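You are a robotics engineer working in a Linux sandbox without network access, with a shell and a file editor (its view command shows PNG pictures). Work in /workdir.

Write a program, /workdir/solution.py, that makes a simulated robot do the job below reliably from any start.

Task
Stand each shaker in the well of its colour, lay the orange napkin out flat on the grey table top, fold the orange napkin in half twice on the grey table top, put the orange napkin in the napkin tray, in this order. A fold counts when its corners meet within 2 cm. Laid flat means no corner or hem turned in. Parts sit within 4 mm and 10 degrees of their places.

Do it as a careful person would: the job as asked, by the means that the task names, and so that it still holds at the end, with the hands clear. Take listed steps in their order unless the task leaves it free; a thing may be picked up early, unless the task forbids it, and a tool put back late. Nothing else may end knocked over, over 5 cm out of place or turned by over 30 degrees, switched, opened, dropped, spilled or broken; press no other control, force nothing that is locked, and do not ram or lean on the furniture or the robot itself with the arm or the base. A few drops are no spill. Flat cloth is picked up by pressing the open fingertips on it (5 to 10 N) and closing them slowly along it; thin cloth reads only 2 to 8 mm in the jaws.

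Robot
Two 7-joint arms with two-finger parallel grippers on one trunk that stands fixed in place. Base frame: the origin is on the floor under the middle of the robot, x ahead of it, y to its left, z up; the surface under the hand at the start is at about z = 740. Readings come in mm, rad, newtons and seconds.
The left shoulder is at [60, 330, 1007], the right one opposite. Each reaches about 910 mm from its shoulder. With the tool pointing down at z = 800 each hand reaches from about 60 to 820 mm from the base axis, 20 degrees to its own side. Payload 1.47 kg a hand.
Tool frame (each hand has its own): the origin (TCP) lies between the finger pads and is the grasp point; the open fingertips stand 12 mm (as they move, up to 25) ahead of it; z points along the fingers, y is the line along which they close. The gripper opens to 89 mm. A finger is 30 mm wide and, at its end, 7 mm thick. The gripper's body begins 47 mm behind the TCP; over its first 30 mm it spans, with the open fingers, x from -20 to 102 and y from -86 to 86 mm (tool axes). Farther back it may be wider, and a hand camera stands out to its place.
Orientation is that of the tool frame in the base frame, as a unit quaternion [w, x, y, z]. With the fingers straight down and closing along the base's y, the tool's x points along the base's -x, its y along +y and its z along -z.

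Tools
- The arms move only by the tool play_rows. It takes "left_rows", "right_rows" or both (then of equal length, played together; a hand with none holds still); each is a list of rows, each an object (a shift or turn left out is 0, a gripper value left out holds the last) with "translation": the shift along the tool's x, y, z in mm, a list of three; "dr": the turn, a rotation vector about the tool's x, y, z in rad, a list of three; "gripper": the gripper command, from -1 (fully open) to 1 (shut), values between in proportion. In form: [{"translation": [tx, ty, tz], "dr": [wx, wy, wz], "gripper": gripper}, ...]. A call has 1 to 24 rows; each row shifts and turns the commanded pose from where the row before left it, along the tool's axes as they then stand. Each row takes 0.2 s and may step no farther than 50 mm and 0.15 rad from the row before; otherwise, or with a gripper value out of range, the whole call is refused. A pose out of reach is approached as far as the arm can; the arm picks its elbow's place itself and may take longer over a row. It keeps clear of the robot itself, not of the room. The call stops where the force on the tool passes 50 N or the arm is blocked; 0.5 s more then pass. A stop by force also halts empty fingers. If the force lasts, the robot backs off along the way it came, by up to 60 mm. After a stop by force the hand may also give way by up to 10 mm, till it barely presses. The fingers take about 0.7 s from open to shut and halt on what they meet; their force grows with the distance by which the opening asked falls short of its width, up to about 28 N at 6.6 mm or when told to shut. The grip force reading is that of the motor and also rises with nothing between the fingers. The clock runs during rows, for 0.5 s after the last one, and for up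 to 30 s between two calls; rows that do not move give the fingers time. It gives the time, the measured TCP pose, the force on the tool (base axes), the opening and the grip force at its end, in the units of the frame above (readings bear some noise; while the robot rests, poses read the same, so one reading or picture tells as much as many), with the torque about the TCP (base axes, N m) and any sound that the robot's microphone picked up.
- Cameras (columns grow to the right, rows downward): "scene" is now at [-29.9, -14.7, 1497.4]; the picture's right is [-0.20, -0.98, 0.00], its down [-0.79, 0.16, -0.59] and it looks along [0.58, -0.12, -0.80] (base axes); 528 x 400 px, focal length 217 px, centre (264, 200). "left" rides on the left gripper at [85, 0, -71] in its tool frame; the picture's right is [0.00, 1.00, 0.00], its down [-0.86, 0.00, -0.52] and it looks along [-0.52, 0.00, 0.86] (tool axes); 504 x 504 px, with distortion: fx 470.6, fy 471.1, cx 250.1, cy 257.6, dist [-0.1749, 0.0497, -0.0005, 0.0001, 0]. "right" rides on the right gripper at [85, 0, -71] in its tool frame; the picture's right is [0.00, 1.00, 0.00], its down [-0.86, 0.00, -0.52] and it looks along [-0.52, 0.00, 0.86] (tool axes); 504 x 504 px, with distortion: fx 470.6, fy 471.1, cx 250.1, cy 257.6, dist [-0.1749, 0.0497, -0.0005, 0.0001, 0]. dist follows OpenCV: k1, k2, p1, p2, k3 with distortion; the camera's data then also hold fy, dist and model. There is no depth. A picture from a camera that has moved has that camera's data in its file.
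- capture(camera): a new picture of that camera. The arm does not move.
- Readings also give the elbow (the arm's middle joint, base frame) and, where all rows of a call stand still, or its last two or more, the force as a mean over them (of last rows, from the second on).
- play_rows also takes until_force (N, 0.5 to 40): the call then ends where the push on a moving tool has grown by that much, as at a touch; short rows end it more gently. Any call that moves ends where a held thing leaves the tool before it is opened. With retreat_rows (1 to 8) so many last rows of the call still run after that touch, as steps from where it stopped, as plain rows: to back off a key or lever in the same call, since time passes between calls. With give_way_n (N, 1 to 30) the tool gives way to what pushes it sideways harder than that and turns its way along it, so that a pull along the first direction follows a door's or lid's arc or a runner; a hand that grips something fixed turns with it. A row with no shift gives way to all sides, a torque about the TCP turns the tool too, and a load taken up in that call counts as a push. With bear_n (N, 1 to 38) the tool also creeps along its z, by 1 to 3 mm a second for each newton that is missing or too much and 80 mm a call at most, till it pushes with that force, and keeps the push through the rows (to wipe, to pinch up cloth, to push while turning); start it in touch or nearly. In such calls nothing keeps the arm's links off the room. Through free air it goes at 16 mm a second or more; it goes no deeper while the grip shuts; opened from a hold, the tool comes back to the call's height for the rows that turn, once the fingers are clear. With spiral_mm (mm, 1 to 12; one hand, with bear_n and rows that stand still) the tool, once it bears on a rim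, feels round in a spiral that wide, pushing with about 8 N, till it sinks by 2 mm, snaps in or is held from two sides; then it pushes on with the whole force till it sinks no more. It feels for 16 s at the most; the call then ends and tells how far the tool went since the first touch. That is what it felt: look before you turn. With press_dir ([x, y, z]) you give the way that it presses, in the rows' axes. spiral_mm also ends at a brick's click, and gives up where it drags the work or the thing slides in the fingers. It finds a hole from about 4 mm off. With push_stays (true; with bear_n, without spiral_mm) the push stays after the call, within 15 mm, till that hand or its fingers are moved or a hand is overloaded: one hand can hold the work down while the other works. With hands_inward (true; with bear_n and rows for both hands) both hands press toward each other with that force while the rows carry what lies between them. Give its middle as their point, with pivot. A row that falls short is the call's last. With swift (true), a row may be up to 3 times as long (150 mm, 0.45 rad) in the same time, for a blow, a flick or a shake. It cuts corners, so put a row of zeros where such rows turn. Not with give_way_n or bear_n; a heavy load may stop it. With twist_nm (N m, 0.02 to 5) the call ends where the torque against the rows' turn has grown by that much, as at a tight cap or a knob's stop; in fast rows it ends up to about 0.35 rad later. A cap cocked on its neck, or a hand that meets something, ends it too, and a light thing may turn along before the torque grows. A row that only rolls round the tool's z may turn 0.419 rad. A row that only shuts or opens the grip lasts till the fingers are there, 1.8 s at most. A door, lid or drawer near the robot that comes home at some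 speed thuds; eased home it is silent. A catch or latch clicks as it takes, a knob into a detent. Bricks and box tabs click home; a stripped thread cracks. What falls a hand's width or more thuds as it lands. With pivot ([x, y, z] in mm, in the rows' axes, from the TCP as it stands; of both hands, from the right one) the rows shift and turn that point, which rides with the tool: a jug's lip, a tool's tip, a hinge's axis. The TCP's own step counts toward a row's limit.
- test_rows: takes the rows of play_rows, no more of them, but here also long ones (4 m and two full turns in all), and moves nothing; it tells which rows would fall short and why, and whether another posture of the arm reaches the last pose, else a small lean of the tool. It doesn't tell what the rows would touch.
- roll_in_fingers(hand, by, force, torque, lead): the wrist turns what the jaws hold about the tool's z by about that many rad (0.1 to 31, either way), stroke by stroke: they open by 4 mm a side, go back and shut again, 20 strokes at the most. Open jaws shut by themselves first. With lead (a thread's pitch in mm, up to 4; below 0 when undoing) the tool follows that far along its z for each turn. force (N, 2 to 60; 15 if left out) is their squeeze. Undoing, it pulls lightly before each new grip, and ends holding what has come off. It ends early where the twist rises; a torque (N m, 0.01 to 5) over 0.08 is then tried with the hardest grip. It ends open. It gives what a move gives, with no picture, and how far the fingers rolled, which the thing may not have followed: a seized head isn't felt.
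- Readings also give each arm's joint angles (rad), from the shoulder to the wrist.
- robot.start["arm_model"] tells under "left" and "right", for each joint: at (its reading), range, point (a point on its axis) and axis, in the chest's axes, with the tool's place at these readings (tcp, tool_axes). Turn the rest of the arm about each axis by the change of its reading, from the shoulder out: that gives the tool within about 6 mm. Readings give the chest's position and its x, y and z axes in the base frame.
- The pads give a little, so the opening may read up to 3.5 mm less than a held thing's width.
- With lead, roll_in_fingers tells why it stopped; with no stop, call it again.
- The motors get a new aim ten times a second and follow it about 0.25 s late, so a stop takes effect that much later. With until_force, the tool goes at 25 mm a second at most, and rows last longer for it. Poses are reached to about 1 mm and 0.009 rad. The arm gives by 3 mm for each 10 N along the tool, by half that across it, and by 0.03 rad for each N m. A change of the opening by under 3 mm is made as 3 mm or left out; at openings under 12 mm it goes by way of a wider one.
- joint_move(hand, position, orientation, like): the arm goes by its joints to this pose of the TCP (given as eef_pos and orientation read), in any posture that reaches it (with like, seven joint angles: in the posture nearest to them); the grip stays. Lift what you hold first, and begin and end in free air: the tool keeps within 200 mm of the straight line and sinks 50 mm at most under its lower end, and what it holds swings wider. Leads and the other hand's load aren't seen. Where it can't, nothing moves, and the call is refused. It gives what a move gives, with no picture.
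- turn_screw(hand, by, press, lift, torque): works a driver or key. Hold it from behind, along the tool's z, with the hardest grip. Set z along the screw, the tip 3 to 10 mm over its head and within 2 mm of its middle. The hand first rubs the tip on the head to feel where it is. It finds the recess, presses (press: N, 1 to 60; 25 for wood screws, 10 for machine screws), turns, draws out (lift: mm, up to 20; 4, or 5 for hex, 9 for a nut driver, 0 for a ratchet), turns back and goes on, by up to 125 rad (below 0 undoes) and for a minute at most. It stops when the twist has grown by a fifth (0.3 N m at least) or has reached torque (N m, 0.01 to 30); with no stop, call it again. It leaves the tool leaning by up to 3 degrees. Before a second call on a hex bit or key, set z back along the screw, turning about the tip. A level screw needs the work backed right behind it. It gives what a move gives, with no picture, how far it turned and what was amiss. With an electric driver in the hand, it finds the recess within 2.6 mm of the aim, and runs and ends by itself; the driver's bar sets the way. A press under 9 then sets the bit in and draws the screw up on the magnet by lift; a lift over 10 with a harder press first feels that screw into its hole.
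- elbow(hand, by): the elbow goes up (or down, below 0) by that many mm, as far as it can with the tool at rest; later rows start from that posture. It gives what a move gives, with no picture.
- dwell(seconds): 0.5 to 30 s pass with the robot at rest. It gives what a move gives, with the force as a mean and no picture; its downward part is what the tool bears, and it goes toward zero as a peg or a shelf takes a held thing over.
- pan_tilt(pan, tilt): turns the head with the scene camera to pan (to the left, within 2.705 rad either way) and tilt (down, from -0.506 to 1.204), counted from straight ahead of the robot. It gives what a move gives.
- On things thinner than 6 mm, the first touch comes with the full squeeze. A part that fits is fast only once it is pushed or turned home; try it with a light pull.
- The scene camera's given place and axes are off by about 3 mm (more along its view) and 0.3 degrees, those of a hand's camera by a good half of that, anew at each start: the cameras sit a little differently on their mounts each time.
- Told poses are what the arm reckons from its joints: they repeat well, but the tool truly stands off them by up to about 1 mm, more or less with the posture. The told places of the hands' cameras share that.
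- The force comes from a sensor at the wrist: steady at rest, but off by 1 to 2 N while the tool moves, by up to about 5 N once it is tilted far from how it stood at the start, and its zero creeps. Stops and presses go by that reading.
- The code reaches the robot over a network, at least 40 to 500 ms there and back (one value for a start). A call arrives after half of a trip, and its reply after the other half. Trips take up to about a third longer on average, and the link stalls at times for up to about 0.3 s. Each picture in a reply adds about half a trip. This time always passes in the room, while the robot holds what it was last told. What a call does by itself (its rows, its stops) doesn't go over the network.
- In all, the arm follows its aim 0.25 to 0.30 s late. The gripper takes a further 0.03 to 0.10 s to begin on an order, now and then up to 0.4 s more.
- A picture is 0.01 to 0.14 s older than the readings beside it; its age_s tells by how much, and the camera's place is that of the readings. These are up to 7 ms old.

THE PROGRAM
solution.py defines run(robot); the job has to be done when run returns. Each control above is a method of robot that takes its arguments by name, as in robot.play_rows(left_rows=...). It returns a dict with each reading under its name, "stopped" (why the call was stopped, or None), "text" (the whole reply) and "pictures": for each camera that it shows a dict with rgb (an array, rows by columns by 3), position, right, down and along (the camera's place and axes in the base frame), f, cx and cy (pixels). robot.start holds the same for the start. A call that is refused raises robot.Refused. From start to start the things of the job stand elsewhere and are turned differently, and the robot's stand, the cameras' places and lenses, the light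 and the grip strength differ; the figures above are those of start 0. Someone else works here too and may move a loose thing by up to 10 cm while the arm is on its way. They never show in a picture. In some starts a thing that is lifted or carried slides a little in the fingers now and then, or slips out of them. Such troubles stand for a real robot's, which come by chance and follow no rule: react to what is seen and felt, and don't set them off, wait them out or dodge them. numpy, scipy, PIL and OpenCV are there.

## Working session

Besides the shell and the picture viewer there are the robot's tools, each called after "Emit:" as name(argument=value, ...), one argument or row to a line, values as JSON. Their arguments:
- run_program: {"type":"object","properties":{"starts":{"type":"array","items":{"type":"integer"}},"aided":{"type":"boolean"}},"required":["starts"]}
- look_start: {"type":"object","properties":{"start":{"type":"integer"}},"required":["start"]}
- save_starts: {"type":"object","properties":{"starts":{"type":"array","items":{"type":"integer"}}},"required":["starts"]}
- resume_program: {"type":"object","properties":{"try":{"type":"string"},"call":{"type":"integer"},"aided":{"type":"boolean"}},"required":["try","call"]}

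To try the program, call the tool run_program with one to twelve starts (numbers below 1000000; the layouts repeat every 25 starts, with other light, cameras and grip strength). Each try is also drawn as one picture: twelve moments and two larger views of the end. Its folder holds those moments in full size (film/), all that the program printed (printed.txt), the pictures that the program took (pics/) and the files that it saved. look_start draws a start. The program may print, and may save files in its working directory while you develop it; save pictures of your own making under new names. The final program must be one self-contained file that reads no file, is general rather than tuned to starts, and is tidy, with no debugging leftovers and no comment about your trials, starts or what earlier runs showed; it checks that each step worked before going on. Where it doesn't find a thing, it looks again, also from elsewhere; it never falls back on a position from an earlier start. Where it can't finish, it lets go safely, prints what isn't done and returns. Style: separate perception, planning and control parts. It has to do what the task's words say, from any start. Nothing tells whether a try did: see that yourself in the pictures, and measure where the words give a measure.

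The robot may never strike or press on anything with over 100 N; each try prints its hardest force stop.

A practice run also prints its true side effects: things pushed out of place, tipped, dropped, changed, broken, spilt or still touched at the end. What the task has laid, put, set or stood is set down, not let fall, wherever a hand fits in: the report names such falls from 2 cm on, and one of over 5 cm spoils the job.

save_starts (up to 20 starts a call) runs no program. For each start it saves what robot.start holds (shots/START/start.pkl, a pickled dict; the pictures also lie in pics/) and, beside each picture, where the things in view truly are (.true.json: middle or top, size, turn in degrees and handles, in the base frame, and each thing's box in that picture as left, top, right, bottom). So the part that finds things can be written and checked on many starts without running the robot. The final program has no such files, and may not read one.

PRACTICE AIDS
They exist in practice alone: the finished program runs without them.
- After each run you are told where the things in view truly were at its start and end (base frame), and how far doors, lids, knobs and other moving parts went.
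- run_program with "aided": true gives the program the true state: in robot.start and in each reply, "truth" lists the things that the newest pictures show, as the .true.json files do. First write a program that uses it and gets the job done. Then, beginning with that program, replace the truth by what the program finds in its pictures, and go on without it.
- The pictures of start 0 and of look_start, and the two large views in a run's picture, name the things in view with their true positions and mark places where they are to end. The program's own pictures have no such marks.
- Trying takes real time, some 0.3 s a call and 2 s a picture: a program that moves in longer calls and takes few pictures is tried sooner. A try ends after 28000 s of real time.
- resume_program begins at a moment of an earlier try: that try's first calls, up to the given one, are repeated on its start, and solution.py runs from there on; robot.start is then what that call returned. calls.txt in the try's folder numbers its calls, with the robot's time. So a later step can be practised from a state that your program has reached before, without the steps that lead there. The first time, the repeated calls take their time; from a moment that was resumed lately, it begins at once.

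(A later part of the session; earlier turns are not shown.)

```bash
cd /workdir && cat src/f_control.py src/g_shakers.py exp/dbg.py exp/cl.py exp/e4.py
```

```text
# ======================================================================================================
# Control
# ======================================================================================================

EASY_POSTURE = [0.0, 0.0, 0.0, 1.8, 0.0, 1.3, 0.0]      # elbow up, wrist in the middle of its range
REST = {"left": camera_pose((400, 400, 1230)), "right": camera_pose((400, -400, 1230))}
TRAVEL_Z = TABLE_Z + 130.0                              # above this the fingers pass over everything


@dataclass
class Step:
    """A waypoint of one hand; what is None stays as it is. It takes at least so many rows."""
    position: np.ndarray = None
    frame: np.ndarray = None
    gap: float = None
    rows: int = 1


class Arms:
    """The robot's hands and cameras, moved in terms of base-frame poses."""

    def __init__(self, robot):
        self.robot = robot
        self.readings = dict(robot.start)
        self.tints = {}

    def _take(self, reply):
        self.readings.update(reply)
        return reply

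    def pose(self, hand):
        w, x, y, z = self.readings[hand + "_orientation"]
        return np.array(self.readings[hand + "_eef_pos"], float), Rotation.from_quat([x, y, z, w]).as_matrix()

    def position(self, hand):
        return self.pose(hand)[0]

    def gap(self, hand):
        return self.readings[hand + "_finger_gap"]

    def force(self, hand):
        return np.array(self.readings[hand + "_contact_force"], float)

    def look(self, camera):
        """A new picture, with the camera's colour cast taken out."""
        data = self._take(self.robot.capture(camera=camera))["pictures"][camera]
        picture = Picture(data, self.pose(camera), self.gap(camera)) if camera in HANDS else Picture(data)
        if camera not in self.tints:
            self.tints[camera] = picture.table_tint().astype(np.float32)
        picture.rgb /= self.tints[camera]
        return picture

    def _rows(self, ways, pace):
        """Rows for each hand's list of steps; the hands reach their n-th steps together."""
        poses = {hand: self.pose(hand) for hand in ways}
        rows = {hand: [] for hand in ways}
        for steps in zip_longest(*ways.values(), fillvalue=Step()):
            legs, count = {}, 1
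            for hand, step in zip(ways, steps):
                position, frame = poses[hand]
                shift = np.zeros(3) if step.position is None else step.position - position
                turn = np.zeros(3) if step.frame is None else turn_vector(frame.T @ step.frame)
                legs[hand] = (frame, shift, turn, step.gap)
                poses[hand] = (position + shift, frame @ turn_matrix(turn))
                count = max(count, step.rows, math.ceil(norm(shift) / pace), math.ceil(norm(turn) / 0.14))
            for hand, (frame, shift, turn, gap) in legs.items():
                for k in range(count):
                    row = {"translation": ((frame @ turn_matrix(turn * k / count)).T @ shift / count).tolist(),
                           "dr": (turn / count).tolist()}
                    if gap is not None:
                        row["gripper"] = float(np.clip(1 - 2 * gap / FULL_GAP, -1, 1))
                    rows[hand].append(row)
        return rows

    def move(self, ways, pace=48.0, **options):
        """Play {hand: [Step, ...]} at up to pace mm a row. Returns why it was stopped, or None."""
        rows = self._rows(ways, pace)
        for first in range(0, len(next(iter(rows.values()))), 24):
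            batch = {hand + "_rows": rows[hand][first:first + 24] for hand in rows}
            stopped = self._take(self.robot.play_rows(**batch, **options))["stopped"]
            if stopped:
                return stopped
        return None

    def is_at(self, hand, position, frame, within=5.0):
        now, axes = self.pose(hand)
        return norm(now - position) < within and norm(turn_vector(axes.T @ frame)) < 0.06

    def swing(self, hand, position, frame):
        """Go by the joints into an easy posture; for free air only."""
        x, y, z, w = Rotation.from_matrix(frame).as_quat()
        try:
            self._take(self.robot.joint_move(hand=hand, position=[float(v) for v in position],
                                             orientation=[float(v) for v in (w, x, y, z)], like=EASY_POSTURE))
        except self.robot.Refused as refusal:
            raise Trouble(f"the {hand} arm cannot get there: {refusal}") from refusal

    def travel(self, goals, gap=None):
        """Take empty hands to {hand: (position, frame)}, passing over the things on the table."""
        ways = {}
        for hand, (position, frame) in goals.items():
            now = self.position(hand)
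            ways[hand] = [Step(at_height(now, max(now[2], TRAVEL_Z))),
                          Step(at_height(position, max(position[2], TRAVEL_Z)), frame, gap), Step(position)]
        self.move(ways)
        for hand, (position, frame) in goals.items():
            if not self.is_at(hand, position, frame):
                now = self.position(hand)
                self.move({hand: [Step(at_height(now, max(now[2], TRAVEL_Z + 60)))]})
                self.swing(hand, at_height(position, max(position[2], TRAVEL_Z + 60)), frame)
                self.move({hand: [Step(position, frame, gap)]})
                if not self.is_at(hand, position, frame):
                    raise Trouble(f"the {hand} hand fell short of {np.round(position)}")

    def rest(self, *hands):
        away = {hand: REST[hand] for hand in hands or HANDS if not self.is_at(hand, *REST[hand])}
        if away:
            self.travel(away, FULL_GAP)

    def settle(self, hand, position, frame):
        """Come to rest at a pose, as exactly as the arm allows."""
        for _ in range(3):
            self.move({hand: [Step(position, frame), Step(rows=2)]}, pace=25.0)
            if norm(self.position(hand) - position) < 0.35:
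                break

    def feel_down(self, hand, z, force):
        """Go down to this height, or till the hand meets something. Returns whether it did."""
        return bool(self.move({hand: [Step(at_height(self.position(hand), z))]}, pace=4.0, until_force=force))

    def set_gap(self, gap, *hands):
        self.move({hand: [Step(gap=gap)] for hand in hands})

    def down_in_tool(self, hand):
        return (self.pose(hand)[1].T @ -UP).tolist()


# ======================================================================================================
# The job's steps
# ======================================================================================================

SURVEYS = (
    ({"left": (450, 130, 1270), "right": (450, -260, 1270)}, {"left": (740, 130, 1270), "right": (740, -230, 1270)}),
    ({"left": (540, 300, 1290), "right": (540, -60, 1290)}, {"left": (700, 0, 1290), "right": (660, -400, 1290)}),
)


def survey(arms, world, attempt=0):
    """Look over the whole table and renew what is known; later attempts add other viewpoints."""
    arms.rest()
    slanted, above = [arms.look("scene")], []
    for stations in SURVEYS[:attempt + 1]:
        for station in stations:
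            arms.travel({hand: camera_pose(place) for hand, place in station.items()}, FULL_GAP)
            above += [arms.look(hand) for hand in station]
    world.table = world.table or find_table(above)
    world.stand = find_stand(above)
    world.tray = find_tray(above, world.table) or world.tray
    if world.stand is None:
        raise Trouble("the stand is not in view")
    world.standing = name_shakers(above + slanted, standing_caps(above, world), COLOURS)
    return above


def standing_caps(pictures, world):
    """The caps of all upright shakers in these pictures, each from the view most nearly above it."""
    found = []
    for picture in pictures:
        for _, xy, _ in find_caps(picture, Grid.around(picture.place, 290, 0.8), TABLE_Z + SHAKER_HEIGHT, 0.65):
            cap = at_height(xy, TABLE_Z + SHAKER_HEIGHT)
            if world.stand.distance(cap) < 0:
                cap = picture.slide(cap, WELL_FLOOR + SHAKER_HEIGHT)
            if world.table.margin(cap) > 0:
                found.append((norm(cap[:2] - picture.place[:2]), cap))
    caps = []
    for _, cap in sorted(found, key=lambda entry: entry[0]):
        if all(norm(cap[:2] - other[:2]) > 25 for other in caps):
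            caps.append(cap)
    return caps


def grasp_shaker(arms, world, colour, hand, frame):
    """Take a standing shaker. Returns its cap's place in the tool frame and the camera's error in height."""
    cap = world.standing[colour]
    arms.rest(*(other for other in HANDS if other != hand))
    arms.travel({hand: (cap + (LOOK_RISE - GRASP_DEPTH) * UP, frame)}, PICK_GAP)
    caps = find_caps(arms.look(hand), Grid.around(cap, 24, 0.5), cap[2])
    if not caps:
        raise Trouble(f"the {colour} shaker is not where it stood")
    grasp = at_height(caps[0][1], cap[2] - GRASP_DEPTH)
    print('DBG look', colour, hand, np.round(grasp[:2] - cap[:2], 1), caps[0][0])
    arms.move({hand: [Step(grasp + 42 * UP, frame)]})
    if arms.feel_down(hand, grasp[2], 4.0):
        raise Trouble(f"the fingers met something on their way round the {colour} shaker")
    arms.move({hand: [Step(gap=2 * SHAKER_RADIUS + 4), Step(gap=0.0), Step()]})
    seen = measure_cap(arms.look(hand), at_height(arms.position(hand), cap[2]), 10)
    print('DBG grasp', arms.gap(hand), seen if seen is None else np.round(seen - at_height(arms.position(hand), cap[2]), 2))
    if seen is None or abs(arms.gap(hand) - 2 * SHAKER_RADIUS) > 5:
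        raise Trouble(f"the {colour} shaker is not in the fingers")
    position, frame = arms.pose(hand)
    return frame.T @ (seen - position), seen[2] - cap[2]


def seat_shaker(arms, world, colour, hand, height_error):
    """From the place before its well, look at the well and at the held shaker and put the one in the other."""
    picture = arms.look(hand)
    picture.place[2] -= height_error
    position, frame = arms.pose(hand)
    cap = measure_cap(picture, position + GRASP_DEPTH * UP, 12)
    if cap is None or arms.gap(hand) < 2 * SHAKER_RADIUS - 5:
        raise Trouble(f"the {colour} shaker has left the fingers")
    well = measure_ring(picture, well_of(world.stand, colour), colour)
    if well is None:
        raise Trouble(f"the {colour} well is not where it was")
    foot_to_tcp = position - cap + SHAKER_HEIGHT * UP
    print('DBG well', np.round(well - well_of(world.stand, colour), 1), np.round(foot_to_tcp, 2))
    arms.move({hand: [Step(at_height(well + foot_to_tcp[:2], position[2]))]}, pace=25.0)
    arms.settle(hand, at_height(well, STAND_TOP + 5) + foot_to_tcp, frame)
    floor = WELL_FLOOR + foot_to_tcp[2]
    arms.feel_down(hand, floor - 6, 4.0)
    print('DBG seat', np.round(arms.position(hand) - at_height(well, WELL_FLOOR) - foot_to_tcp, 2), arms.force(hand))
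    if arms.position(hand)[2] > floor + 4:
        arms.move({hand: [Step(rows=4)]}, bear_n=8.0, spiral_mm=4.0, press_dir=arms.down_in_tool(hand))
        print('DBG spiral', np.round(arms.position(hand) - at_height(well, WELL_FLOOR) - foot_to_tcp, 2), arms.force(hand), arms.readings['text'][:300])
    if arms.position(hand)[2] > floor + 4:
        raise Trouble(f"the {colour} shaker does not enter its well")
    arms.set_gap(RELEASE_GAP, hand)
    arms.move({hand: [Step(arms.position(hand) + 40 * UP)]}, pace=14.0)
    world.standing[colour] = at_height(well, WELL_FLOOR + SHAKER_HEIGHT)


def bring_home(arms, world, colour, plan):
    hand = plan.hand
    start = world.standing[colour]
    held, height_error = grasp_shaker(arms, world, colour, hand, tool_frame(plan.pick_yaw, plan.tilt))
    way = plan_carry(world, colour, arms.position(hand), well_of(world.stand, colour), (plan.pick_yaw, plan.place_yaw), plan.tilt)
    print('DBG way', [np.round(f).tolist() for f, _ in way])
    stopped = arms.move({hand: [Step(foot + (SHAKER_HEIGHT - GRASP_DEPTH) * UP, tool_frame(yaw, plan.tilt)) for foot, yaw in way] + [Step()]}, pace=30.0)
    print('DBG carry', stopped)
    seat_shaker(arms, world, colour, hand, height_error)


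def stand_shakers(arms, world):
    survey(arms, world)
    print(world.standing)
    while True:
        todo = [c for c in world.standing if not world.is_home(c) and well_in_reach(world.stand, c)]
        todo.sort(key=lambda c: -min(norm(well_of(world.stand, c) - s[:2]) for s in SHOULDERS.values()))
        if not todo:
            break
        for colour in todo:
            plan = plan_transfer(world, colour, seated_cap(world.stand, colour))
            print(colour, plan, arms.readings['t'])
            if plan:
                bring_home(arms, world, colour, plan)
                break
        else:
            break


def print(*a):
    with open('log.txt', 'a') as f:
        f.write(' '.join(str(x) for x in a) + '\n')
def dsave(name, im):
    im = np.asarray(im)
    if im.dtype != np.uint8:
        im = (np.clip(im, 0, 1) * 255).astype(np.uint8)
    if im.ndim == 3:
        im = im[..., ::-1]
    cv2.imwrite(name, im[::-1, ::-1])
np.set_printoptions(suppress=True, precision=1, linewidth=200, legacy='1.25')
def tr(arms, label=''):
    for t in arms.readings.get('truth') or []:
        if t['name'] == 'orange napkin':
            print('TRUTH', label, 't=%.0f' % arms.readings['t'], t.get('own_corners'), t.get('lies_open'), t.get('top_z'), {k: v for k, v in t.items() if k not in ('name','own_corners','lies_open','top_z','box','corners','centre')})
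            return np.array(t['own_corners'])
def st(arms, label):
    print(label, 't=%.1f' % arms.readings['t'], arms.readings.get('stopped'), *[(h[0], arms.position(h), arms.gap(h), arms.force(h)) for h in HANDS])
def draw(n, name, s=1.0):
    im=(np.clip(n.colours,0,1)*255).astype(np.uint8)[::-1,::-1,::-1].copy()
    im=cv2.resize(im,None,fx=s,fy=s)
    def px(p):
        c=(np.array(p[:2])-n.grid.low)/n.grid.step
        return int(round((n.grid.shape[1]-1-c[1])*s)),int(round((n.grid.shape[0]-1-c[0])*s))
    for p in n.outline[::3]: cv2.circle(im,px(p),0,(255,255,0),-1)
    for c in n.corners:
        cv2.line(im,px(c.tip),px(c.tip+15*c.outward),(0,255,0) if c.quality>.5 else (0,0,255),1)
        cv2.putText(im,'%d/%d'%(c.quality*100,math.degrees(c.angle)),px(c.tip+22*c.outward+[0,18]),0,0.4,(0,0,0),1)
    cv2.imwrite(name, im)
def view(arms, hand, centre, name, z=1270, half=240):
    arms.travel({hand: camera_pose((centre[0]-30, centre[1], z))}, FULL_GAP)
    n = Napkin(arms.look(hand), Grid.around(centre, half, 1.0))
    draw(n, name)
    tr(arms, name)
    print('  corners', [(c.tip, int(math.degrees(azimuth(c.outward))), round(c.quality, 2)) for c in n.corners if c.quality > .3], n.area)
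    return n
def pinch(arms, hand, xy, yaw, gap=40.0, force=7.0, gaps=(30, 20, 12, 0)):
    arms.travel({hand: (at_height(xy, TABLE_Z + 45), tool_frame(yaw))}, gap)
    arms.move({hand: [Step(at_height(xy, TABLE_Z + 33))]})
    arms.feel_down(hand, TABLE_Z + 15, 3.0)
    st(arms, 'touch')
    arms.move({hand: [Step(gap=gap, rows=2)] + [Step(gap=g) for g in gaps]}, bear_n=force)
    st(arms, 'pinched')
def near(n, xy):
    return min(n.corners, key=lambda c: norm(c.tip - np.asarray(xy)[:2]) + 30 * (1 - c.quality))
def yaw_for(way, prefer):
    return prefer + wrap(azimuth(way) + math.pi / 2 - prefer, math.pi)
def lean(frame, toward, angle):
    return turn_matrix(angle * at_height(left_of(unit(toward)), 0.0)) @ frame
def tip_pose(tip, frame):
    return np.asarray(tip) - 25.0 * frame[:, 2], frame
def tipstep(xy, h, frame, **k):
    return Step(*tip_pose(at_height(xy, TABLE_Z + h), frame), **k)
def pinch(arms, hand, xy, frame, gap=36.0, force=7.0, gaps=(27, 18, 9, 0)):
    arms.travel({hand: tip_pose(at_height(xy, TABLE_Z + 20), frame)}, gap)
    arms.move({hand: [tipstep(xy, 8, frame)]})
    arms.feel_down(hand, TABLE_Z + 15, 3.0)
    st(arms, 'touch')
    arms.move({hand: [Step(gap=gap, rows=2)] + [Step(gap=g) for g in gaps] + [Step(rows=2)]}, bear_n=force, press_dir=arms.down_in_tool(hand))
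    st(arms, 'pinched')
def both(x, y, h, sep, yaw=45):
    return {'left': tipstep((x, y + sep / 2), h, tool_frame(math.radians(yaw))), 'right': tipstep((x, y - sep / 2), h, tool_frame(math.radians(-yaw)))}
def play(arms, seq, pace, **k):
    return arms.move({h: [s[h] for s in seq] for h in seq[0]}, pace=pace, **k)
def pinch2(arms, grips, gap=30.0, force=7.0, n=4):
    # grips: {hand: (P, out, yaw)}; the inner finger stays at P
    arms.travel({h: tip_pose(at_height(P + out * gap / 2, TABLE_Z + 20), tool_frame(yaw)) for h, (P, out, yaw) in grips.items()}, gap)
    for h, (P, out, yaw) in grips.items():
        arms.move({h: [tipstep(P + out * gap / 2, 8, tool_frame(yaw))]})
        arms.feel_down(h, TABLE_Z + 15, 3.0)
        st(arms, 'touch')
        z = arms.position(h)[2]
        arms.move({h: [Step(rows=3)] + [Step(at_height(P + out * max(g, 2) / 2, z), gap=g, rows=2) for g in np.linspace(gap, 0, n + 1)[1:]] + [Step(rows=4)]}, bear_n=force)
        st(arms, 'pinched')
        arms.move({h: [Step(arms.position(h) + 4 * UP)]})
def arc(P, Q, yaw0, yaw1, apex, h1, n=8):
    out = []
    for k in range(1, n + 1):
        a = math.pi * k / n
        s = (1 - math.cos(a)) / 2
        s = 0.6 * s + 0.4 * k / n
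        out.append(tipstep(P + s * (Q - P), apex * math.sin(a) + h1 * k / n, tool_frame(yaw0 + (yaw1 - yaw0) * k / n)))
    return out
def trial(arms, h, C, yaw, gap, force=8.0, step=6.0, rows=1):
    arms.travel({h: tip_pose(at_height(C, TABLE_Z + 20), tool_frame(yaw))}, gap)
    arms.move({h: [tipstep(C, 7, tool_frame(yaw))]})
    arms.feel_down(h, TABLE_Z + 10, 3.0)
    t0 = arms.readings['t']
    gs = np.linspace(gap, 0, int(round(gap / step)) + 1)[1:]
    p = arms.position(h)
    arms.move({h: [Step(rows=4)] + [Step(p + [0.02 * (k % 2 + 1), 0, 0], gap=g, rows=rows) for k, g in enumerate(gs)] + [Step(rows=4)]}, bear_n=force)
    print('TRIAL', h, C, gap, force, step, '->', arms.gap(h), arms.force(h), arms.position(h), round(arms.readings['t'] - t0, 1))
    arms.look(h); tr(arms, 'pinched')
    arms.move({h: [Step(p + [0.02 * (k % 2 + 1), 0, 0], gap=g, rows=rows) for k, g in enumerate(list(gs[::-1][1:]) + [gap])] + [Step(rows=2)]}, bear_n=4.0)
    arms.move({h: [Step(arms.position(h) + 25 * UP)]})
    arms.look(h); tr(arms, 'released')
def pinch3(arms, grips, gap=42.0, force=8.0, step=6.0):
    arms.travel({h: tip_pose(at_height(C, TABLE_Z + 24), tool_frame(yaw)) for h, (C, yaw) in grips.items()}, gap)
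    arms.move({h: [tipstep(C, 9, tool_frame(yaw))] for h, (C, yaw) in grips.items()})
    for h in grips:
        arms.feel_down(h, TABLE_Z + 10, 3.0)
    gs = np.linspace(gap, 0, int(round(gap / step)) + 1)[1:]
    arms.move({h: [Step(rows=4)] + [Step(arms.position(h) + [0.02 * (k % 2 + 1), 0, 0], gap=g) for k, g in enumerate(gs)] + [Step(rows=4)] for h in grips}, bear_n=force)
    st(arms, 'pinched')
def spy(arms, hand, target, frm):
    """point the hand's camera at target from place frm"""
    d = np.asarray(target, float) - np.asarray(frm, float)
    tilt = math.atan2(norm(d[:2]), -d[2]) + CAMERA_PITCH
    arms.travel({hand: camera_pose(frm, azimuth(d), tilt)}, FULL_GAP)
def unpinch(arms, hands, gap, force=4.0, step=8.0):
    gs = np.linspace(0, gap, int(round(gap / step)) + 1)[1:]
    arms.move({h: [Step(rows=3)] + [Step(arms.position(h) + [0.02 * (k % 2 + 1), 0, 0], gap=g) for k, g in enumerate(gs)] + [Step(rows=2)] for h in hands}, bear_n=force)
    st(arms, 'unpinched')
def run(robot):
    arms, world = Arms(robot), World()
    for hand in HANDS:
        arms.swing(hand, *REST[hand])
    try:
        stand_shakers(arms, world)
    except Trouble as t:
        print('TROUBLE', t)
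        arms.look('scene')
        return
    arms.rest()
    print('done')
```

```bash
cd /workdir && for f in exp/e5.py exp/e6.py exp/e7.py exp/e8.py exp/e9.py exp/e10.py exp/e11.py; do echo "#### $f"; cat $f; done; cat offl.py mont.py; nproc
```

```text
#### exp/e5.py
def run(robot):
    arms = Arms(robot)
    n = view(arms, 'right', (350, -350), 'v0.png', 1200)
    T = tr(arms)
    c0, c1 = near(n, T[0]), near(n, T[1])
    arms.travel({'right': camera_pose((400, -560, 1200))})
    y0 = yaw_for(c0.outward, 0.0)
    p0, p1 = c0.tip - 18 * c0.outward, c1.tip - 18 * c1.outward
    pinch(arms, 'left', p0, tool_frame(y0))
    y1 = yaw_for(c1.outward, 0.0)
    away = unit(c0.tip - c1.tip)
    arms.move({'left': [tipstep(p0, 6, tool_frame(y0)), tipstep(p0, 10, lean(tool_frame(y0), away, 0.55))]}, pace=25)
    st(arms, 'leaned')
    pinch(arms, 'right', p1, tool_frame(y1))
    arms.look('scene'); tr(arms)
    mid = (p0 + p1) / 2
    arms.move({'left': [tipstep(p0 + 30 * away, 40, lean(tool_frame(y0), away, 0.55))], 'right': [tipstep(p1 - 10 * away, 40, tool_frame(y1))]}, pace=25)
    mid = np.array([400.0, -150.0])
    arms.move({'left': [Step(at_height(mid + [0, 110], 1090), tool_frame(math.radians(45)))], 'right': [Step(at_height(mid - [0, 110], 1090), tool_frame(math.radians(-45)))]}, pace=30)
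    st(arms, 'lifted')
    arms.look('scene'); tr(arms)
    for k in range(8):
        arms.move({'left': [Step(at_height(mid + [0, 115 + 4 * k], 1090)), Step(rows=3)], 'right': [Step(at_height(mid - [0, 115 + 4 * k], 1090)), Step(rows=3)]}, pace=30)
        st(arms, 'stretch')
        if arms.force('right')[1] - arms.force('left')[1] > 4: break
    arms.look('scene'); tr(arms)
    arms.look('left'); arms.look('right')
#### exp/e6.py
def both(x, y, h, sep, yaw=45):
    return {'left': tipstep((x, y + sep / 2), h, tool_frame(math.radians(yaw))), 'right': tipstep((x, y - sep / 2), h, tool_frame(math.radians(-yaw)))}
def play(arms, seq, pace, **k):
    return arms.move({h: [s[h] for s in seq] for h in seq[0]}, pace=pace, **k)
def run(robot):
    arms = Arms(robot)
    y = -80
    play(arms, [both(540, y, 260, 240)], 30)
    arms.look('scene'); tr(arms)
    play(arms, [both(530, y, 235, 240), both(330, y, 30, 240), both(290, y, 4, 240)], 20)
    st(arms, 'laid')
    arms.look('scene'); tr(arms)
    arms.look('left'); arms.look('right')
    arms.move({h: [Step(gap=18), Step(gap=40)] for h in HANDS})
    st(arms, 'open')
    arms.look('left'); arms.look('right'); tr(arms)
    arms.move({h: [Step(arms.position(h) + 40 * UP)] for h in HANDS}, pace=15)
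    arms.rest('left')
    view(arms, 'right', (410, y), 'v1.png')
#### exp/e7.py
def run(robot):
    arms = Arms(robot)
    f = tool_frame(math.radians(45))
    p = np.array([276., -198.])
    arms.travel({'right': tip_pose(at_height(p, 765), f)}, 0.0)
    arms.look('right')
    arms.feel_down('right', 755, 3.0)
    arms.move({'right': [Step(rows=6)]}, bear_n=10.0)
    st(arms, 'press')
    arms.look('right'); tr(arms, 'pressing')
    arms.move({'right': [tipstep(p, 25, f), Step(rows=3)]})
    arms.look('right'); tr(arms, 'after press')
    # stretch with open fingers
    f = tool_frame(math.radians(45))
    p = np.array([260., 49.]) - 17 * heading(math.radians(135))
    arms.travel({'left': tip_pose(at_height(p, 765), f)}, 20.0)
    arms.look('left')
    arms.feel_down('left', 755, 3.0)
    arms.move({'left': [Step(rows=2), Step(arms.position('left')[:3] + 5 * at_height(heading(math.radians(135)), 0), gap=30.0, rows=3), Step(arms.position('left')[:3] + 10 * at_height(heading(math.radians(135)), 0), gap=40.0, rows=3), Step(rows=2)]}, bear_n=6.0)
    st(arms, 'stretch')
    arms.look('left'); tr(arms, 'stretching')
    arms.move({'left': [Step(arms.position('left') + 25 * UP), Step(rows=3)]})
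    arms.look('left'); tr(arms, 'after stretch')
    arms.rest('left')
    view(arms, 'right', (400, -80), 'v1.png')
#### exp/e8.py
def run(robot):
    arms = Arms(robot)
    c0, c1, c2, c3 = np.array([[252., 53], [262, -211], [529, -211], [519, 62]])
    R = math.radians
    A, B = (c0 + c3) / 2 - [0, 17], (c1 + c2) / 2 + [0, 17]
    yaw = azimuth(A - B)
    pinch3(arms, {'left': (A, yaw), 'right': (B, yaw - math.pi)})
    arms.look('left'); arms.look('right'); tr(arms, 'pinched')
    if min(arms.gap(h) for h in HANDS) < 0.7: return
    fw = left_of(unit(A - B))
    def at(s, h, roll=0.0):
        return {'left': tipstep(A + s * fw, h, lean(tool_frame(yaw), fw, roll)), 'right': tipstep(B + s * fw, h, lean(tool_frame(yaw - math.pi), fw, roll))}
    play(arms, [at(0, 135), at(-70, 135)], 20)
    arms.look('scene'); arms.look('left'); tr(arms, 'lifted')
    play(arms, [at(-50, 112), at(-20, 98), at(70, 20, 0.4), at(85, 7, 0.6)], 16)
    st(arms, 'laid')
    arms.look('left'); arms.look('right'); tr(arms, 'laid')
    arms.move({h: [Step(gap=14), Step(rows=2)] for h in HANDS})
    play(arms, [at(115, 20, 0.6), at(125, 60, 0.6)], 10)
    arms.look('left'); arms.look('right'); tr(arms, 'opened')
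    arms.rest('left')
    view(arms, 'right', (360, -80), 'v1.png', 1150)
#### exp/e9.py
def run(robot):
    arms = Arms(robot)
    c0, c1, c2, c3 = np.array([[252., 53], [262, -211], [529, -211], [519, 62]])
    R = math.radians
    trial(arms, 'left', c3 - (16 + 22) * heading(R(45)), R(-45), 44.0)
    trial(arms, 'left', (c3 + c0) / 2 - [0, 8 + 25], R(0), 50.0)
    arms.rest('left')
    trial(arms, 'right', c2 + [-8 - 20, 18], R(-90), 40.0)
    trial(arms, 'right', (c1 + c2) / 2 + [0, 8 + 16], R(0), 32.0, rows=2)
    trial(arms, 'right', (c3 + c2) / 2 - [18, 0], R(0), 40.0)
    view(arms, 'right', (400, -80), 'v1.png', 1200)
#### exp/e10.py
def run(robot):
    arms = Arms(robot)
    R = math.radians
    S, F = np.array([306., -76.5]), np.array([436., -74.5])
    yaw = azimuth(F - S)
    fw = -left_of(unit(F - S))
    C = S + 60 * unit(F - S) - 5 * fw
    pinch3(arms, {'right': (C, yaw)}, gap=46.0)
    arms.look('right'); tr(arms, 'pinched')
    def at(s, h, roll=0.0):
        return {'right': tipstep(C + s * fw, h, lean(tool_frame(yaw), fw, roll))}
    arms.travel({'left': (np.array([370., 230, 850]), turn_matrix([0,0,-math.pi/2]) @ tool_frame(0, R(95)))}) if False else None
    play(arms, [at(0, 135), at(-70, 135)], 20)
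    arms.look('scene'); arms.look('right'); tr(arms, 'lifted')
    play(arms, [at(-50, 112), at(-20, 98), at(70, 22, 0.3), at(85, 10, 0.45)], 16)
    st(arms, 'laid')
    arms.look('right'); tr(arms, 'laid')
    arms.move({'right': [Step(gap=18), Step(rows=2)]})
    play(arms, [at(115, 25, 0.45), at(125, 60, 0.45)], 10)
    arms.look('right'); tr(arms, 'opened')
    view(arms, 'right', (380, -90), 'v1.png', 1100)
#### exp/e11.py
def run(robot):
    arms = Arms(robot)
    R = math.radians
    a, b = np.array([309., -161]), np.array([441., -172])
    yaw = azimuth(b - a)
    fw = -left_of(unit(b - a))
    gap = 42.0
    C = a + 70 * unit(b - a) - (gap / 2 - 6) * fw
    pinch3(arms, {'right': (C, yaw)}, gap=gap)
    arms.look('right'); tr(arms, 'pinched')
    way = [(C, 10, yaw), (np.array([372., -270]), 14, 0)]
    for k in range(1, 5):
        t = k * math.pi / 8
        way.append((np.array([372 + 90 - 90 * math.cos(t), -270 - 100 * math.sin(t)]), 14 + 10 * k, t))
    play(arms, [{'right': tipstep(p, h, tool_frame(y))} for p, h, y in way], 16)
    arms.look('right'); tr(arms, 'before')
    play(arms, [{'right': tipstep((x, -370), h, tool_frame(R(90)))} for x, h in ((530, 50), (590, 35), (632, 16), (636, 9))], 16)
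    st(arms, 'laid')
    arms.look('right'); tr(arms, 'laid')
    arms.move({'right': [Step(gap=20), Step(gap=48), Step(rows=2)]})
    arms.look('right'); tr(arms, 'opened')
    arms.move({'right': [Step(arms.position('right') + 60 * UP)]}, pace=12)
    view(arms, 'right', (590, -370), 'v1.png', 1100)
import json, glob, cv2, numpy as np, os
exec(open('/workdir/src/a_head.py').read()); exec(open('/workdir/src/b_percep.py').read())
def loadpic(f,gap=89,tint=None):
    f=f[:-4] if f.endswith('.png') else f
    d=json.load(open(f+'.json')); d['rgb']=cv2.imread(f+'.png')[...,::-1]
    tool=None
    if 'scene' not in f:
        C=np.array([[0,1,0],[-0.856,0,-0.517],[-0.517,0,0.856]]); A=np.array([d['right'],d['down'],d['along']])
        R=A.T@C; tool=(np.array(d['position'])-R@CAMERA_IN_TOOL,R)
    p=Picture(d,tool,gap)
    p.rgb/= (p.table_tint() if tint is None else tint).astype(np.float32)
    return p
def truth(s):
    T={}
    for c in ('scene','left','right'):
        for th in json.load(open(f'/workdir/shots/{s%25}/pics/000_{c}.true.json'))['things']:
            T[th['name']+('_top' if 'top' in th else '')]=th
    return T
NAMES=dict(zip(COLOURS,['paprika shaker','garlic shaker','parsley shaker','pepper shaker','sea salt shaker']))
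def save(f,im):
    im=np.asarray(im)
    if im.dtype!=np.uint8: im=(np.clip(im,0,1)*255).astype(np.uint8)
    if im.ndim==3: im=im[...,::-1]
    cv2.imwrite(f,im[::-1,::-1])
exec(open('/workdir/src/c_napkin.py').read())
def draw_napkin(n,true=(),s=1.0):
    im=(np.clip(n.colours,0,1)*255).astype(np.uint8)[::-1,::-1,::-1].copy()
    im=cv2.resize(im,None,fx=s,fy=s)
    def px(p):
        c=(np.array(p[:2])-n.grid.low)/n.grid.step
        return int(round((n.grid.shape[1]-1-c[1])*s)),int(round((n.grid.shape[0]-1-c[0])*s))
    for p in n.outline[::3]: cv2.circle(im,px(p),0,(255,255,0),-1)
    for t in true: cv2.circle(im,px(t),7,(255,0,0),1)
    for c in n.corners:
        cv2.line(im,px(c.tip),px(c.tip+15*c.outward),(0,255,0) if c.quality>.5 else (0,0,255),1)
        cv2.putText(im,'%d/%d'%(c.quality*100,math.degrees(c.angle)),px(c.tip+22*c.outward+[0,18]),0,0.4,(0,0,0),1)
    return im
import sys, cv2, numpy as np
def mont(files,out,cols=3,scale=1.0):
    ims=[cv2.imread(f) if isinstance(f,str) else f for f in files]
    if scale!=1: ims=[cv2.resize(i,None,fx=scale,fy=scale,interpolation=cv2.INTER_AREA if scale<1 else cv2.INTER_CUBIC) for i in ims]
    h=max(i.shape[0] for i in ims); w=max(i.shape[1] for i in ims)
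    rows=(len(ims)+cols-1)//cols
    M=np.zeros((rows*h,cols*w,3),np.uint8)
    for k,i in enumerate(ims):
        M[k//cols*h:k//cols*h+i.shape[0],k%cols*w:k%cols*w+i.shape[1]]=i
    cv2.imwrite(out,M)
if __name__=='__main__':
    mont(sys.argv[4:],sys.argv[1],int(sys.argv[2]),float(sys.argv[3]))
2
```

```bash
cd /workdir && cat runs/014_start2/log.txt; echo ----; cat runs/019_start2/log.txt; echo ----; cat runs/020_start2/log.txt; echo; ls runs/023_start2 runs/014_start2; cat runs/023_start2/log.txt
```

```text
press t=230.6 None ('l', array([ 363.6,  400.9, 1124.5]), 88.8, array([-0.1, -0.2, -0.2])) ('r', array([ 275.8, -197.4,  765.4]), 0.0, array([-1.3, -0.7, 11.3]))
TRUTH pressing t=231 [[260.0, 49.0, 741.0], [263.0, -208.0, 740.0], [529.0, -211.0, 741.0], [519.0, 62.0, 744.0]] 0.97 750.0 {}
TRUTH after press t=233 [[260.0, 49.0, 741.0], [262.0, -211.0, 745.0], [529.0, -211.0, 741.0], [519.0, 62.0, 744.0]] 0.97 750.0 {}
stretch t=242.8 None ('l', array([266.9,  42.3, 765.3]), 40.0, array([ 0.6, -1.2,  6.1])) ('r', array([ 275. , -198.9,  786.5]), 0.0, array([-0.6,  0.3, -0.8]))
TRUTH stretching t=243 [[254.0, 53.0, 741.0], [262.0, -211.0, 745.0], [529.0, -211.0, 741.0], [519.0, 62.0, 744.0]] 0.97 753.0 {}
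TRUTH after stretch t=245 [[252.0, 53.0, 741.0], [262.0, -211.0, 745.0], [529.0, -211.0, 741.0], [519.0, 62.0, 744.0]] 0.98 750.0 {}
TRUTH v1.png t=252 [[252.0, 53.0, 741.0], [262.0, -211.0, 745.0], [529.0, -211.0, 741.0], [519.0, 62.0, 744.0]] 0.98 750.0 {}
  corners [(array([ 262. , -207.7]), -134, 0.48), (array([ 529.1, -206.6]), -42, 0.94), (array([519. ,  65.2]), 45, 1.0), (array([253.1,  55. ]), 137, 0.96)] 73040.0
----
pinched t=266.8 None ('l', array([388.1,  40.2, 765.9]), 2.0, array([-1.1,  0.9,  8.6])) ('r', array([ 395.5, -192.3,  765.6]), 2.0, array([-2.5,  0.1, 10.1]))
TRUTH pinched t=267 [[270.0, 58.0, 741.0], [282.0, -211.0, 745.0], [513.0, -212.0, 741.0], [503.0, 62.0, 744.0]] 0.87 758.0 {}
TRUTH lifted t=271 [[443.0, 61.0, 752.0], [456.0, -206.0, 757.0], [471.0, -214.0, 751.0], [458.0, 57.0, 751.0]] 0.09 888.0 {}
laid t=275.8 None ('l', array([306.5,  38.1, 783.2]), 2.0, array([ 0. ,  0. , -0.4])) ('r', array([ 321.8, -197.9,  788.5]), 2.0, array([-0.1,  0.3, -0.7]))
TRUTH laid t=276 [[423.0, 62.0, 741.0], [437.0, -207.0, 741.0], [448.0, -212.0, 748.0], [434.0, 59.0, 743.0]] 0.47 781.0 {}
TRUTH opened t=280 [[423.0, 62.0, 741.0], [437.0, -207.0, 741.0], [447.0, -212.0, 748.0], [433.0, 59.0, 743.0]] 0.51 758.0 {}
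TRUTH v1.png t=288 [[423.0, 62.0, 741.0], [437.0, -207.0, 741.0], [447.0, -212.0, 748.0], [433.0, 59.0, 743.0]] 0.51 757.0 {}
  corners [(array([ 312.6, -220.2]), -126, 0.95), (array([ 449.7, -212. ]), -42, 0.95), (array([434.2,  61.5]), 39, 0.84), (array([300. ,  66.7]), 125, 0.57)] 37533.0
----
pinched t=304.4 None ('l', array([ 363.7,  400.3, 1125.5]), 88.8, array([ 0. , -0.4, -0.6])) ('r', array([367.8, -70.5, 767.2]), 5.2, array([-1. , -0.6,  7.6]))
TRUTH pinched t=304 [[426.0, 48.0, 741.0], [444.0, -181.0, 741.0], [454.0, -185.0, 748.0], [436.0, 45.0, 743.0]] 0.43 775.0 {}
TRUTH lifted t=308 [[424.0, 23.0, 751.0], [434.0, 0.0, 755.0], [451.0, -9.0, 758.0], [432.0, 29.0, 755.0]] 0.08 889.0 {}
laid t=313.4 None ('l', array([ 363.8,  400.2, 1125.5]), 88.8, array([-0.3, -0.1, -0.6])) ('r', array([ 366.7, -166.5,  772.1]), 3.2, array([-0.1,  0.5, -0.6]))
TRUTH laid t=313 [[435.0, -36.0, 748.0], [437.0, -44.0, 747.0], [454.0, -50.0, 741.0], [439.0, -36.0, 752.0]] 0.24 775.0 {}
TRUTH opened t=318 [[435.0, -36.0, 748.0], [437.0, -44.0, 747.0], [454.0, -50.0, 741.0], [439.0, -36.0, 752.0]] 0.26 771.0 {}
TRUTH v1.png t=321 [[435.0, -36.0, 748.0], [437.0, -44.0, 747.0], [454.0, -50.0, 741.0], [439.0, -36.0, 752.0]] 0.26 771.0 {}
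  corners [(array([ 309.3, -159.5]), -136, 0.57), (array([ 441.5, -172.4]), -44, 0.85), (array([306.9, -26. ]), 131, 1.0)] 19346.0

runs/014_start2:
calls.txt
film
film.png
log.txt
pics
printed.txt
solution.py
v1.png

runs/023_start2:
calls.txt
film
film.png
log.txt
pics
printed.txt
solution.py
v1.png
pinched t=337.3 None ('l', array([ 363.6,  400.5, 1125.7]), 88.8, array([-0.2, -0.4, -0.8])) ('r', array([ 380.6, -150.2,  767. ]), 8.0, array([-1.6, -0.4,  8.8]))
TRUTH pinched t=337 [[436.0, -41.0, 749.0], [438.0, -49.0, 747.0], [455.0, -55.0, 741.0], [442.0, -53.0, 751.0]] 0.22 775.0 {}
TRUTH before t=343 [[371.0, -313.0, 751.0], [377.0, -310.0, 747.0], [385.0, -294.0, 741.0], [393.0, -315.0, 748.0]] 0.2 811.0 {}
laid t=347.0 None ('l', array([ 363.6,  400.6, 1125.7]), 88.8, array([-0.1,  0. , -0.8])) ('r', array([ 637.1, -368.6,  778. ]), 4.4, array([-1.9,  0.6,  5.8]))
TRUTH laid t=347 [[516.0, -326.0, 756.0], [522.0, -321.0, 752.0], [524.0, -304.0, 746.0], [535.0, -326.0, 753.0]] 0.23 779.0 {}
TRUTH opened t=351 [[518.0, -326.0, 755.0], [524.0, -322.0, 752.0], [526.0, -305.0, 746.0], [529.0, -323.0, 754.0]] 0.25 781.0 {}
TRUTH v1.png t=357 [[518.0, -326.0, 755.0], [524.0, -322.0, 752.0], [526.0, -305.0, 746.0], [529.0, -323.0, 754.0]] 0.25 781.0 {}
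  corners [(array([ 523.6, -444.1]), -130, 0.71), (array([ 669.7, -311.7]), 29, 0.95), (array([ 528.9, -301. ]), 127, 0.34)] 19606.0
```

```bash
cd /workdir && python3 mont.py m0.png 3 0.9 runs/014_start2/v1.png runs/019_start2/v1.png runs/020_start2/v1.png runs/023_start2/v1.png; cat runs/013_start2/log.txt runs/012_start2/log.txt; ls runs/012_start2 runs/013_start2
```

```text
TRUTH  t=204 [[520.0, 45.0, 999.0], [528.0, -192.0, 1005.0], [546.0, -208.0, 770.0], [559.0, 54.0, 780.0]] 0.17 1011.0 {}
laid t=209.5 None ('l', array([291.6,  41.1, 767.7]), 1.6, array([ 0. , -0.6,  0. ])) ('r', array([ 290.8, -201.4,  768.7]), 2.0, array([-0.4,  0.4, -0.3]))
TRUTH  t=210 [[272.0, 44.0, 741.0], [280.0, -190.0, 750.0], [529.0, -210.0, 741.0], [519.0, 62.0, 744.0]] 0.94 756.0 {}
open t=212.9 None ('l', array([292. ,  41.1, 767.9]), 39.6, array([-0.2, -0.2, -0.3])) ('r', array([ 291.2, -201.2,  768. ]), 40.0, array([-0.5, -0.1, -0.5]))
TRUTH  t=213 [[262.0, 48.0, 741.0], [267.0, -204.0, 748.0], [529.0, -211.0, 741.0], [519.0, 62.0, 744.0]] 0.96 753.0 {}
TRUTH v1.png t=222 [[260.0, 49.0, 741.0], [267.0, -204.0, 748.0], [529.0, -211.0, 741.0], [519.0, 62.0, 744.0]] 0.97 753.0 {}
  corners [(array([ 529., -207.]), -44, 1.0), (array([519. ,  65.4]), 45, 0.99)] 72717.0
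TRUTH v0.png t=158 [[287.0, -282.0, 742.0], [277.0, -430.0, 743.0], [402.0, -436.0, 741.0], [391.0, -257.0, 741.0]] 0.36 791.0 {}
  corners [(array([ 278.5, -427.3]), -98, 0.99), (array([ 404.4, -432.9]), -80, 0.99), (array([ 288.8, -279.1]), 112, 0.94)] 25564.0
TRUTH  t=158 [[287.0, -282.0, 742.0], [277.0, -430.0, 743.0], [402.0, -436.0, 741.0], [391.0, -257.0, 741.0]] 0.36 791.0 {}
touch t=168.3 stopped in row 4 (left hand): the force on the tool changed by as much as was asked; the commanded pose now lies on the row's line, as far along as the tool got ('l', array([ 295.9, -296.5,  766.1]), 36.0, array([0. , 0.1, 0.8])) ('r', array([ 365.5, -560.4, 1095.3]), 88.8, array([-0.5, -0.2, -0.6]))
pinched t=176.2 None ('l', array([ 297.1, -296.6,  766.3]), 7.6, array([-0.2,  0. ,  6.2])) ('r', array([ 365.5, -560.3, 1095.3]), 88.8, array([-0.4, -0.2, -0.6]))
leaned t=178.1 None ('l', array([ 295.5, -281.7,  767.9]), 1.6, array([ 0.4, -1.7,  2.4])) ('r', array([ 365.6, -560.4, 1095.3]), 88.8, array([-0.4, -0.3, -0.6]))
touch t=183.5 stopped in row 4 (right hand): the force on the tool changed by as much as was asked; the commanded pose now lies on the row's line, as far along as the tool got ('l', array([ 295.2, -280.9,  767.8]), 1.6, array([-0.8,  0.3,  1.9])) ('r', array([ 281.6, -410.7,  766.8]), 35.6, array([-0.6,  0. ,  0.3]))
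pinched t=186.8 None ('l', array([ 295.3, -281.1,  767.9]), 1.6, array([-0.4, -0.1, -0.4])) ('r', array([ 282.9, -410.8,  766.8]), 2.0, array([-1.7, -0.7,  9.7]))
TRUTH  t=187 [[277.0, -287.0, 741.0], [266.0, -409.0, 747.0], [402.0, -436.0, 741.0], [396.0, -255.0, 741.0]] 0.39 791.0 {}
lifted t=192.4 None ('l', array([ 399.3,  -40.5, 1089.9]), 1.6, array([-0.2,  0. , -0.8])) ('r', array([ 400.5, -260. , 1089.6]), 2.0, array([-0.4,  0.1, -0.8]))
TRUTH  t=192 [[380.0, -38.0, 1064.0], [389.0, -250.0, 1070.0], [408.0, -291.0, 838.0], [433.0, -28.0, 844.0]] 0.21 1075.0 {}
stretch t=194.6 None ('l', array([ 401.1,  -34.4, 1089.8]), 1.6, array([ 0. , -0.1, -0.4])) ('r', array([ 399.8, -264.3, 1089.5]), 2.0, array([-0.3,  0.2, -0.5]))
stretch t=196.4 None ('l', array([ 399.4,  -31.4, 1089.6]), 1.6, array([-0.1, -0.4, -0.4])) ('r', array([ 400.2, -269.9, 1090.6]), 2.0, array([-0.6,  0.1, -0.6]))
stretch t=198.1 None ('l', array([ 399.8,  -27.2, 1090.1]), 1.6, array([ 0.1, -1.8, -0.5])) ('r', array([ 399.6, -272.2, 1089.6]), 2.0, array([-0.4,  1.6, -0.4]))
stretch t=199.8 None ('l', array([ 400.2,  -24.9, 1089.9]), 1.6, array([-0.2, -5.7, -0.4])) ('r', array([ 400.7, -275.3, 1090.3]), 2.0, array([-0.1,  5. , -0.2]))
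TRUTH  t=200 [[380.0, -24.0, 1060.0], [389.0, -265.0, 1071.0], [414.0, -279.0, 836.0], [427.0, -18.0, 844.0]] 0.19 1076.0 {}
runs/012_start2:
calls.txt
film
film.png
log.txt
pics
printed.txt
solution.py
v0.png

runs/013_start2:
calls.txt
film
film.png
log.txt
pics
printed.txt
solution.py
v1.png
```

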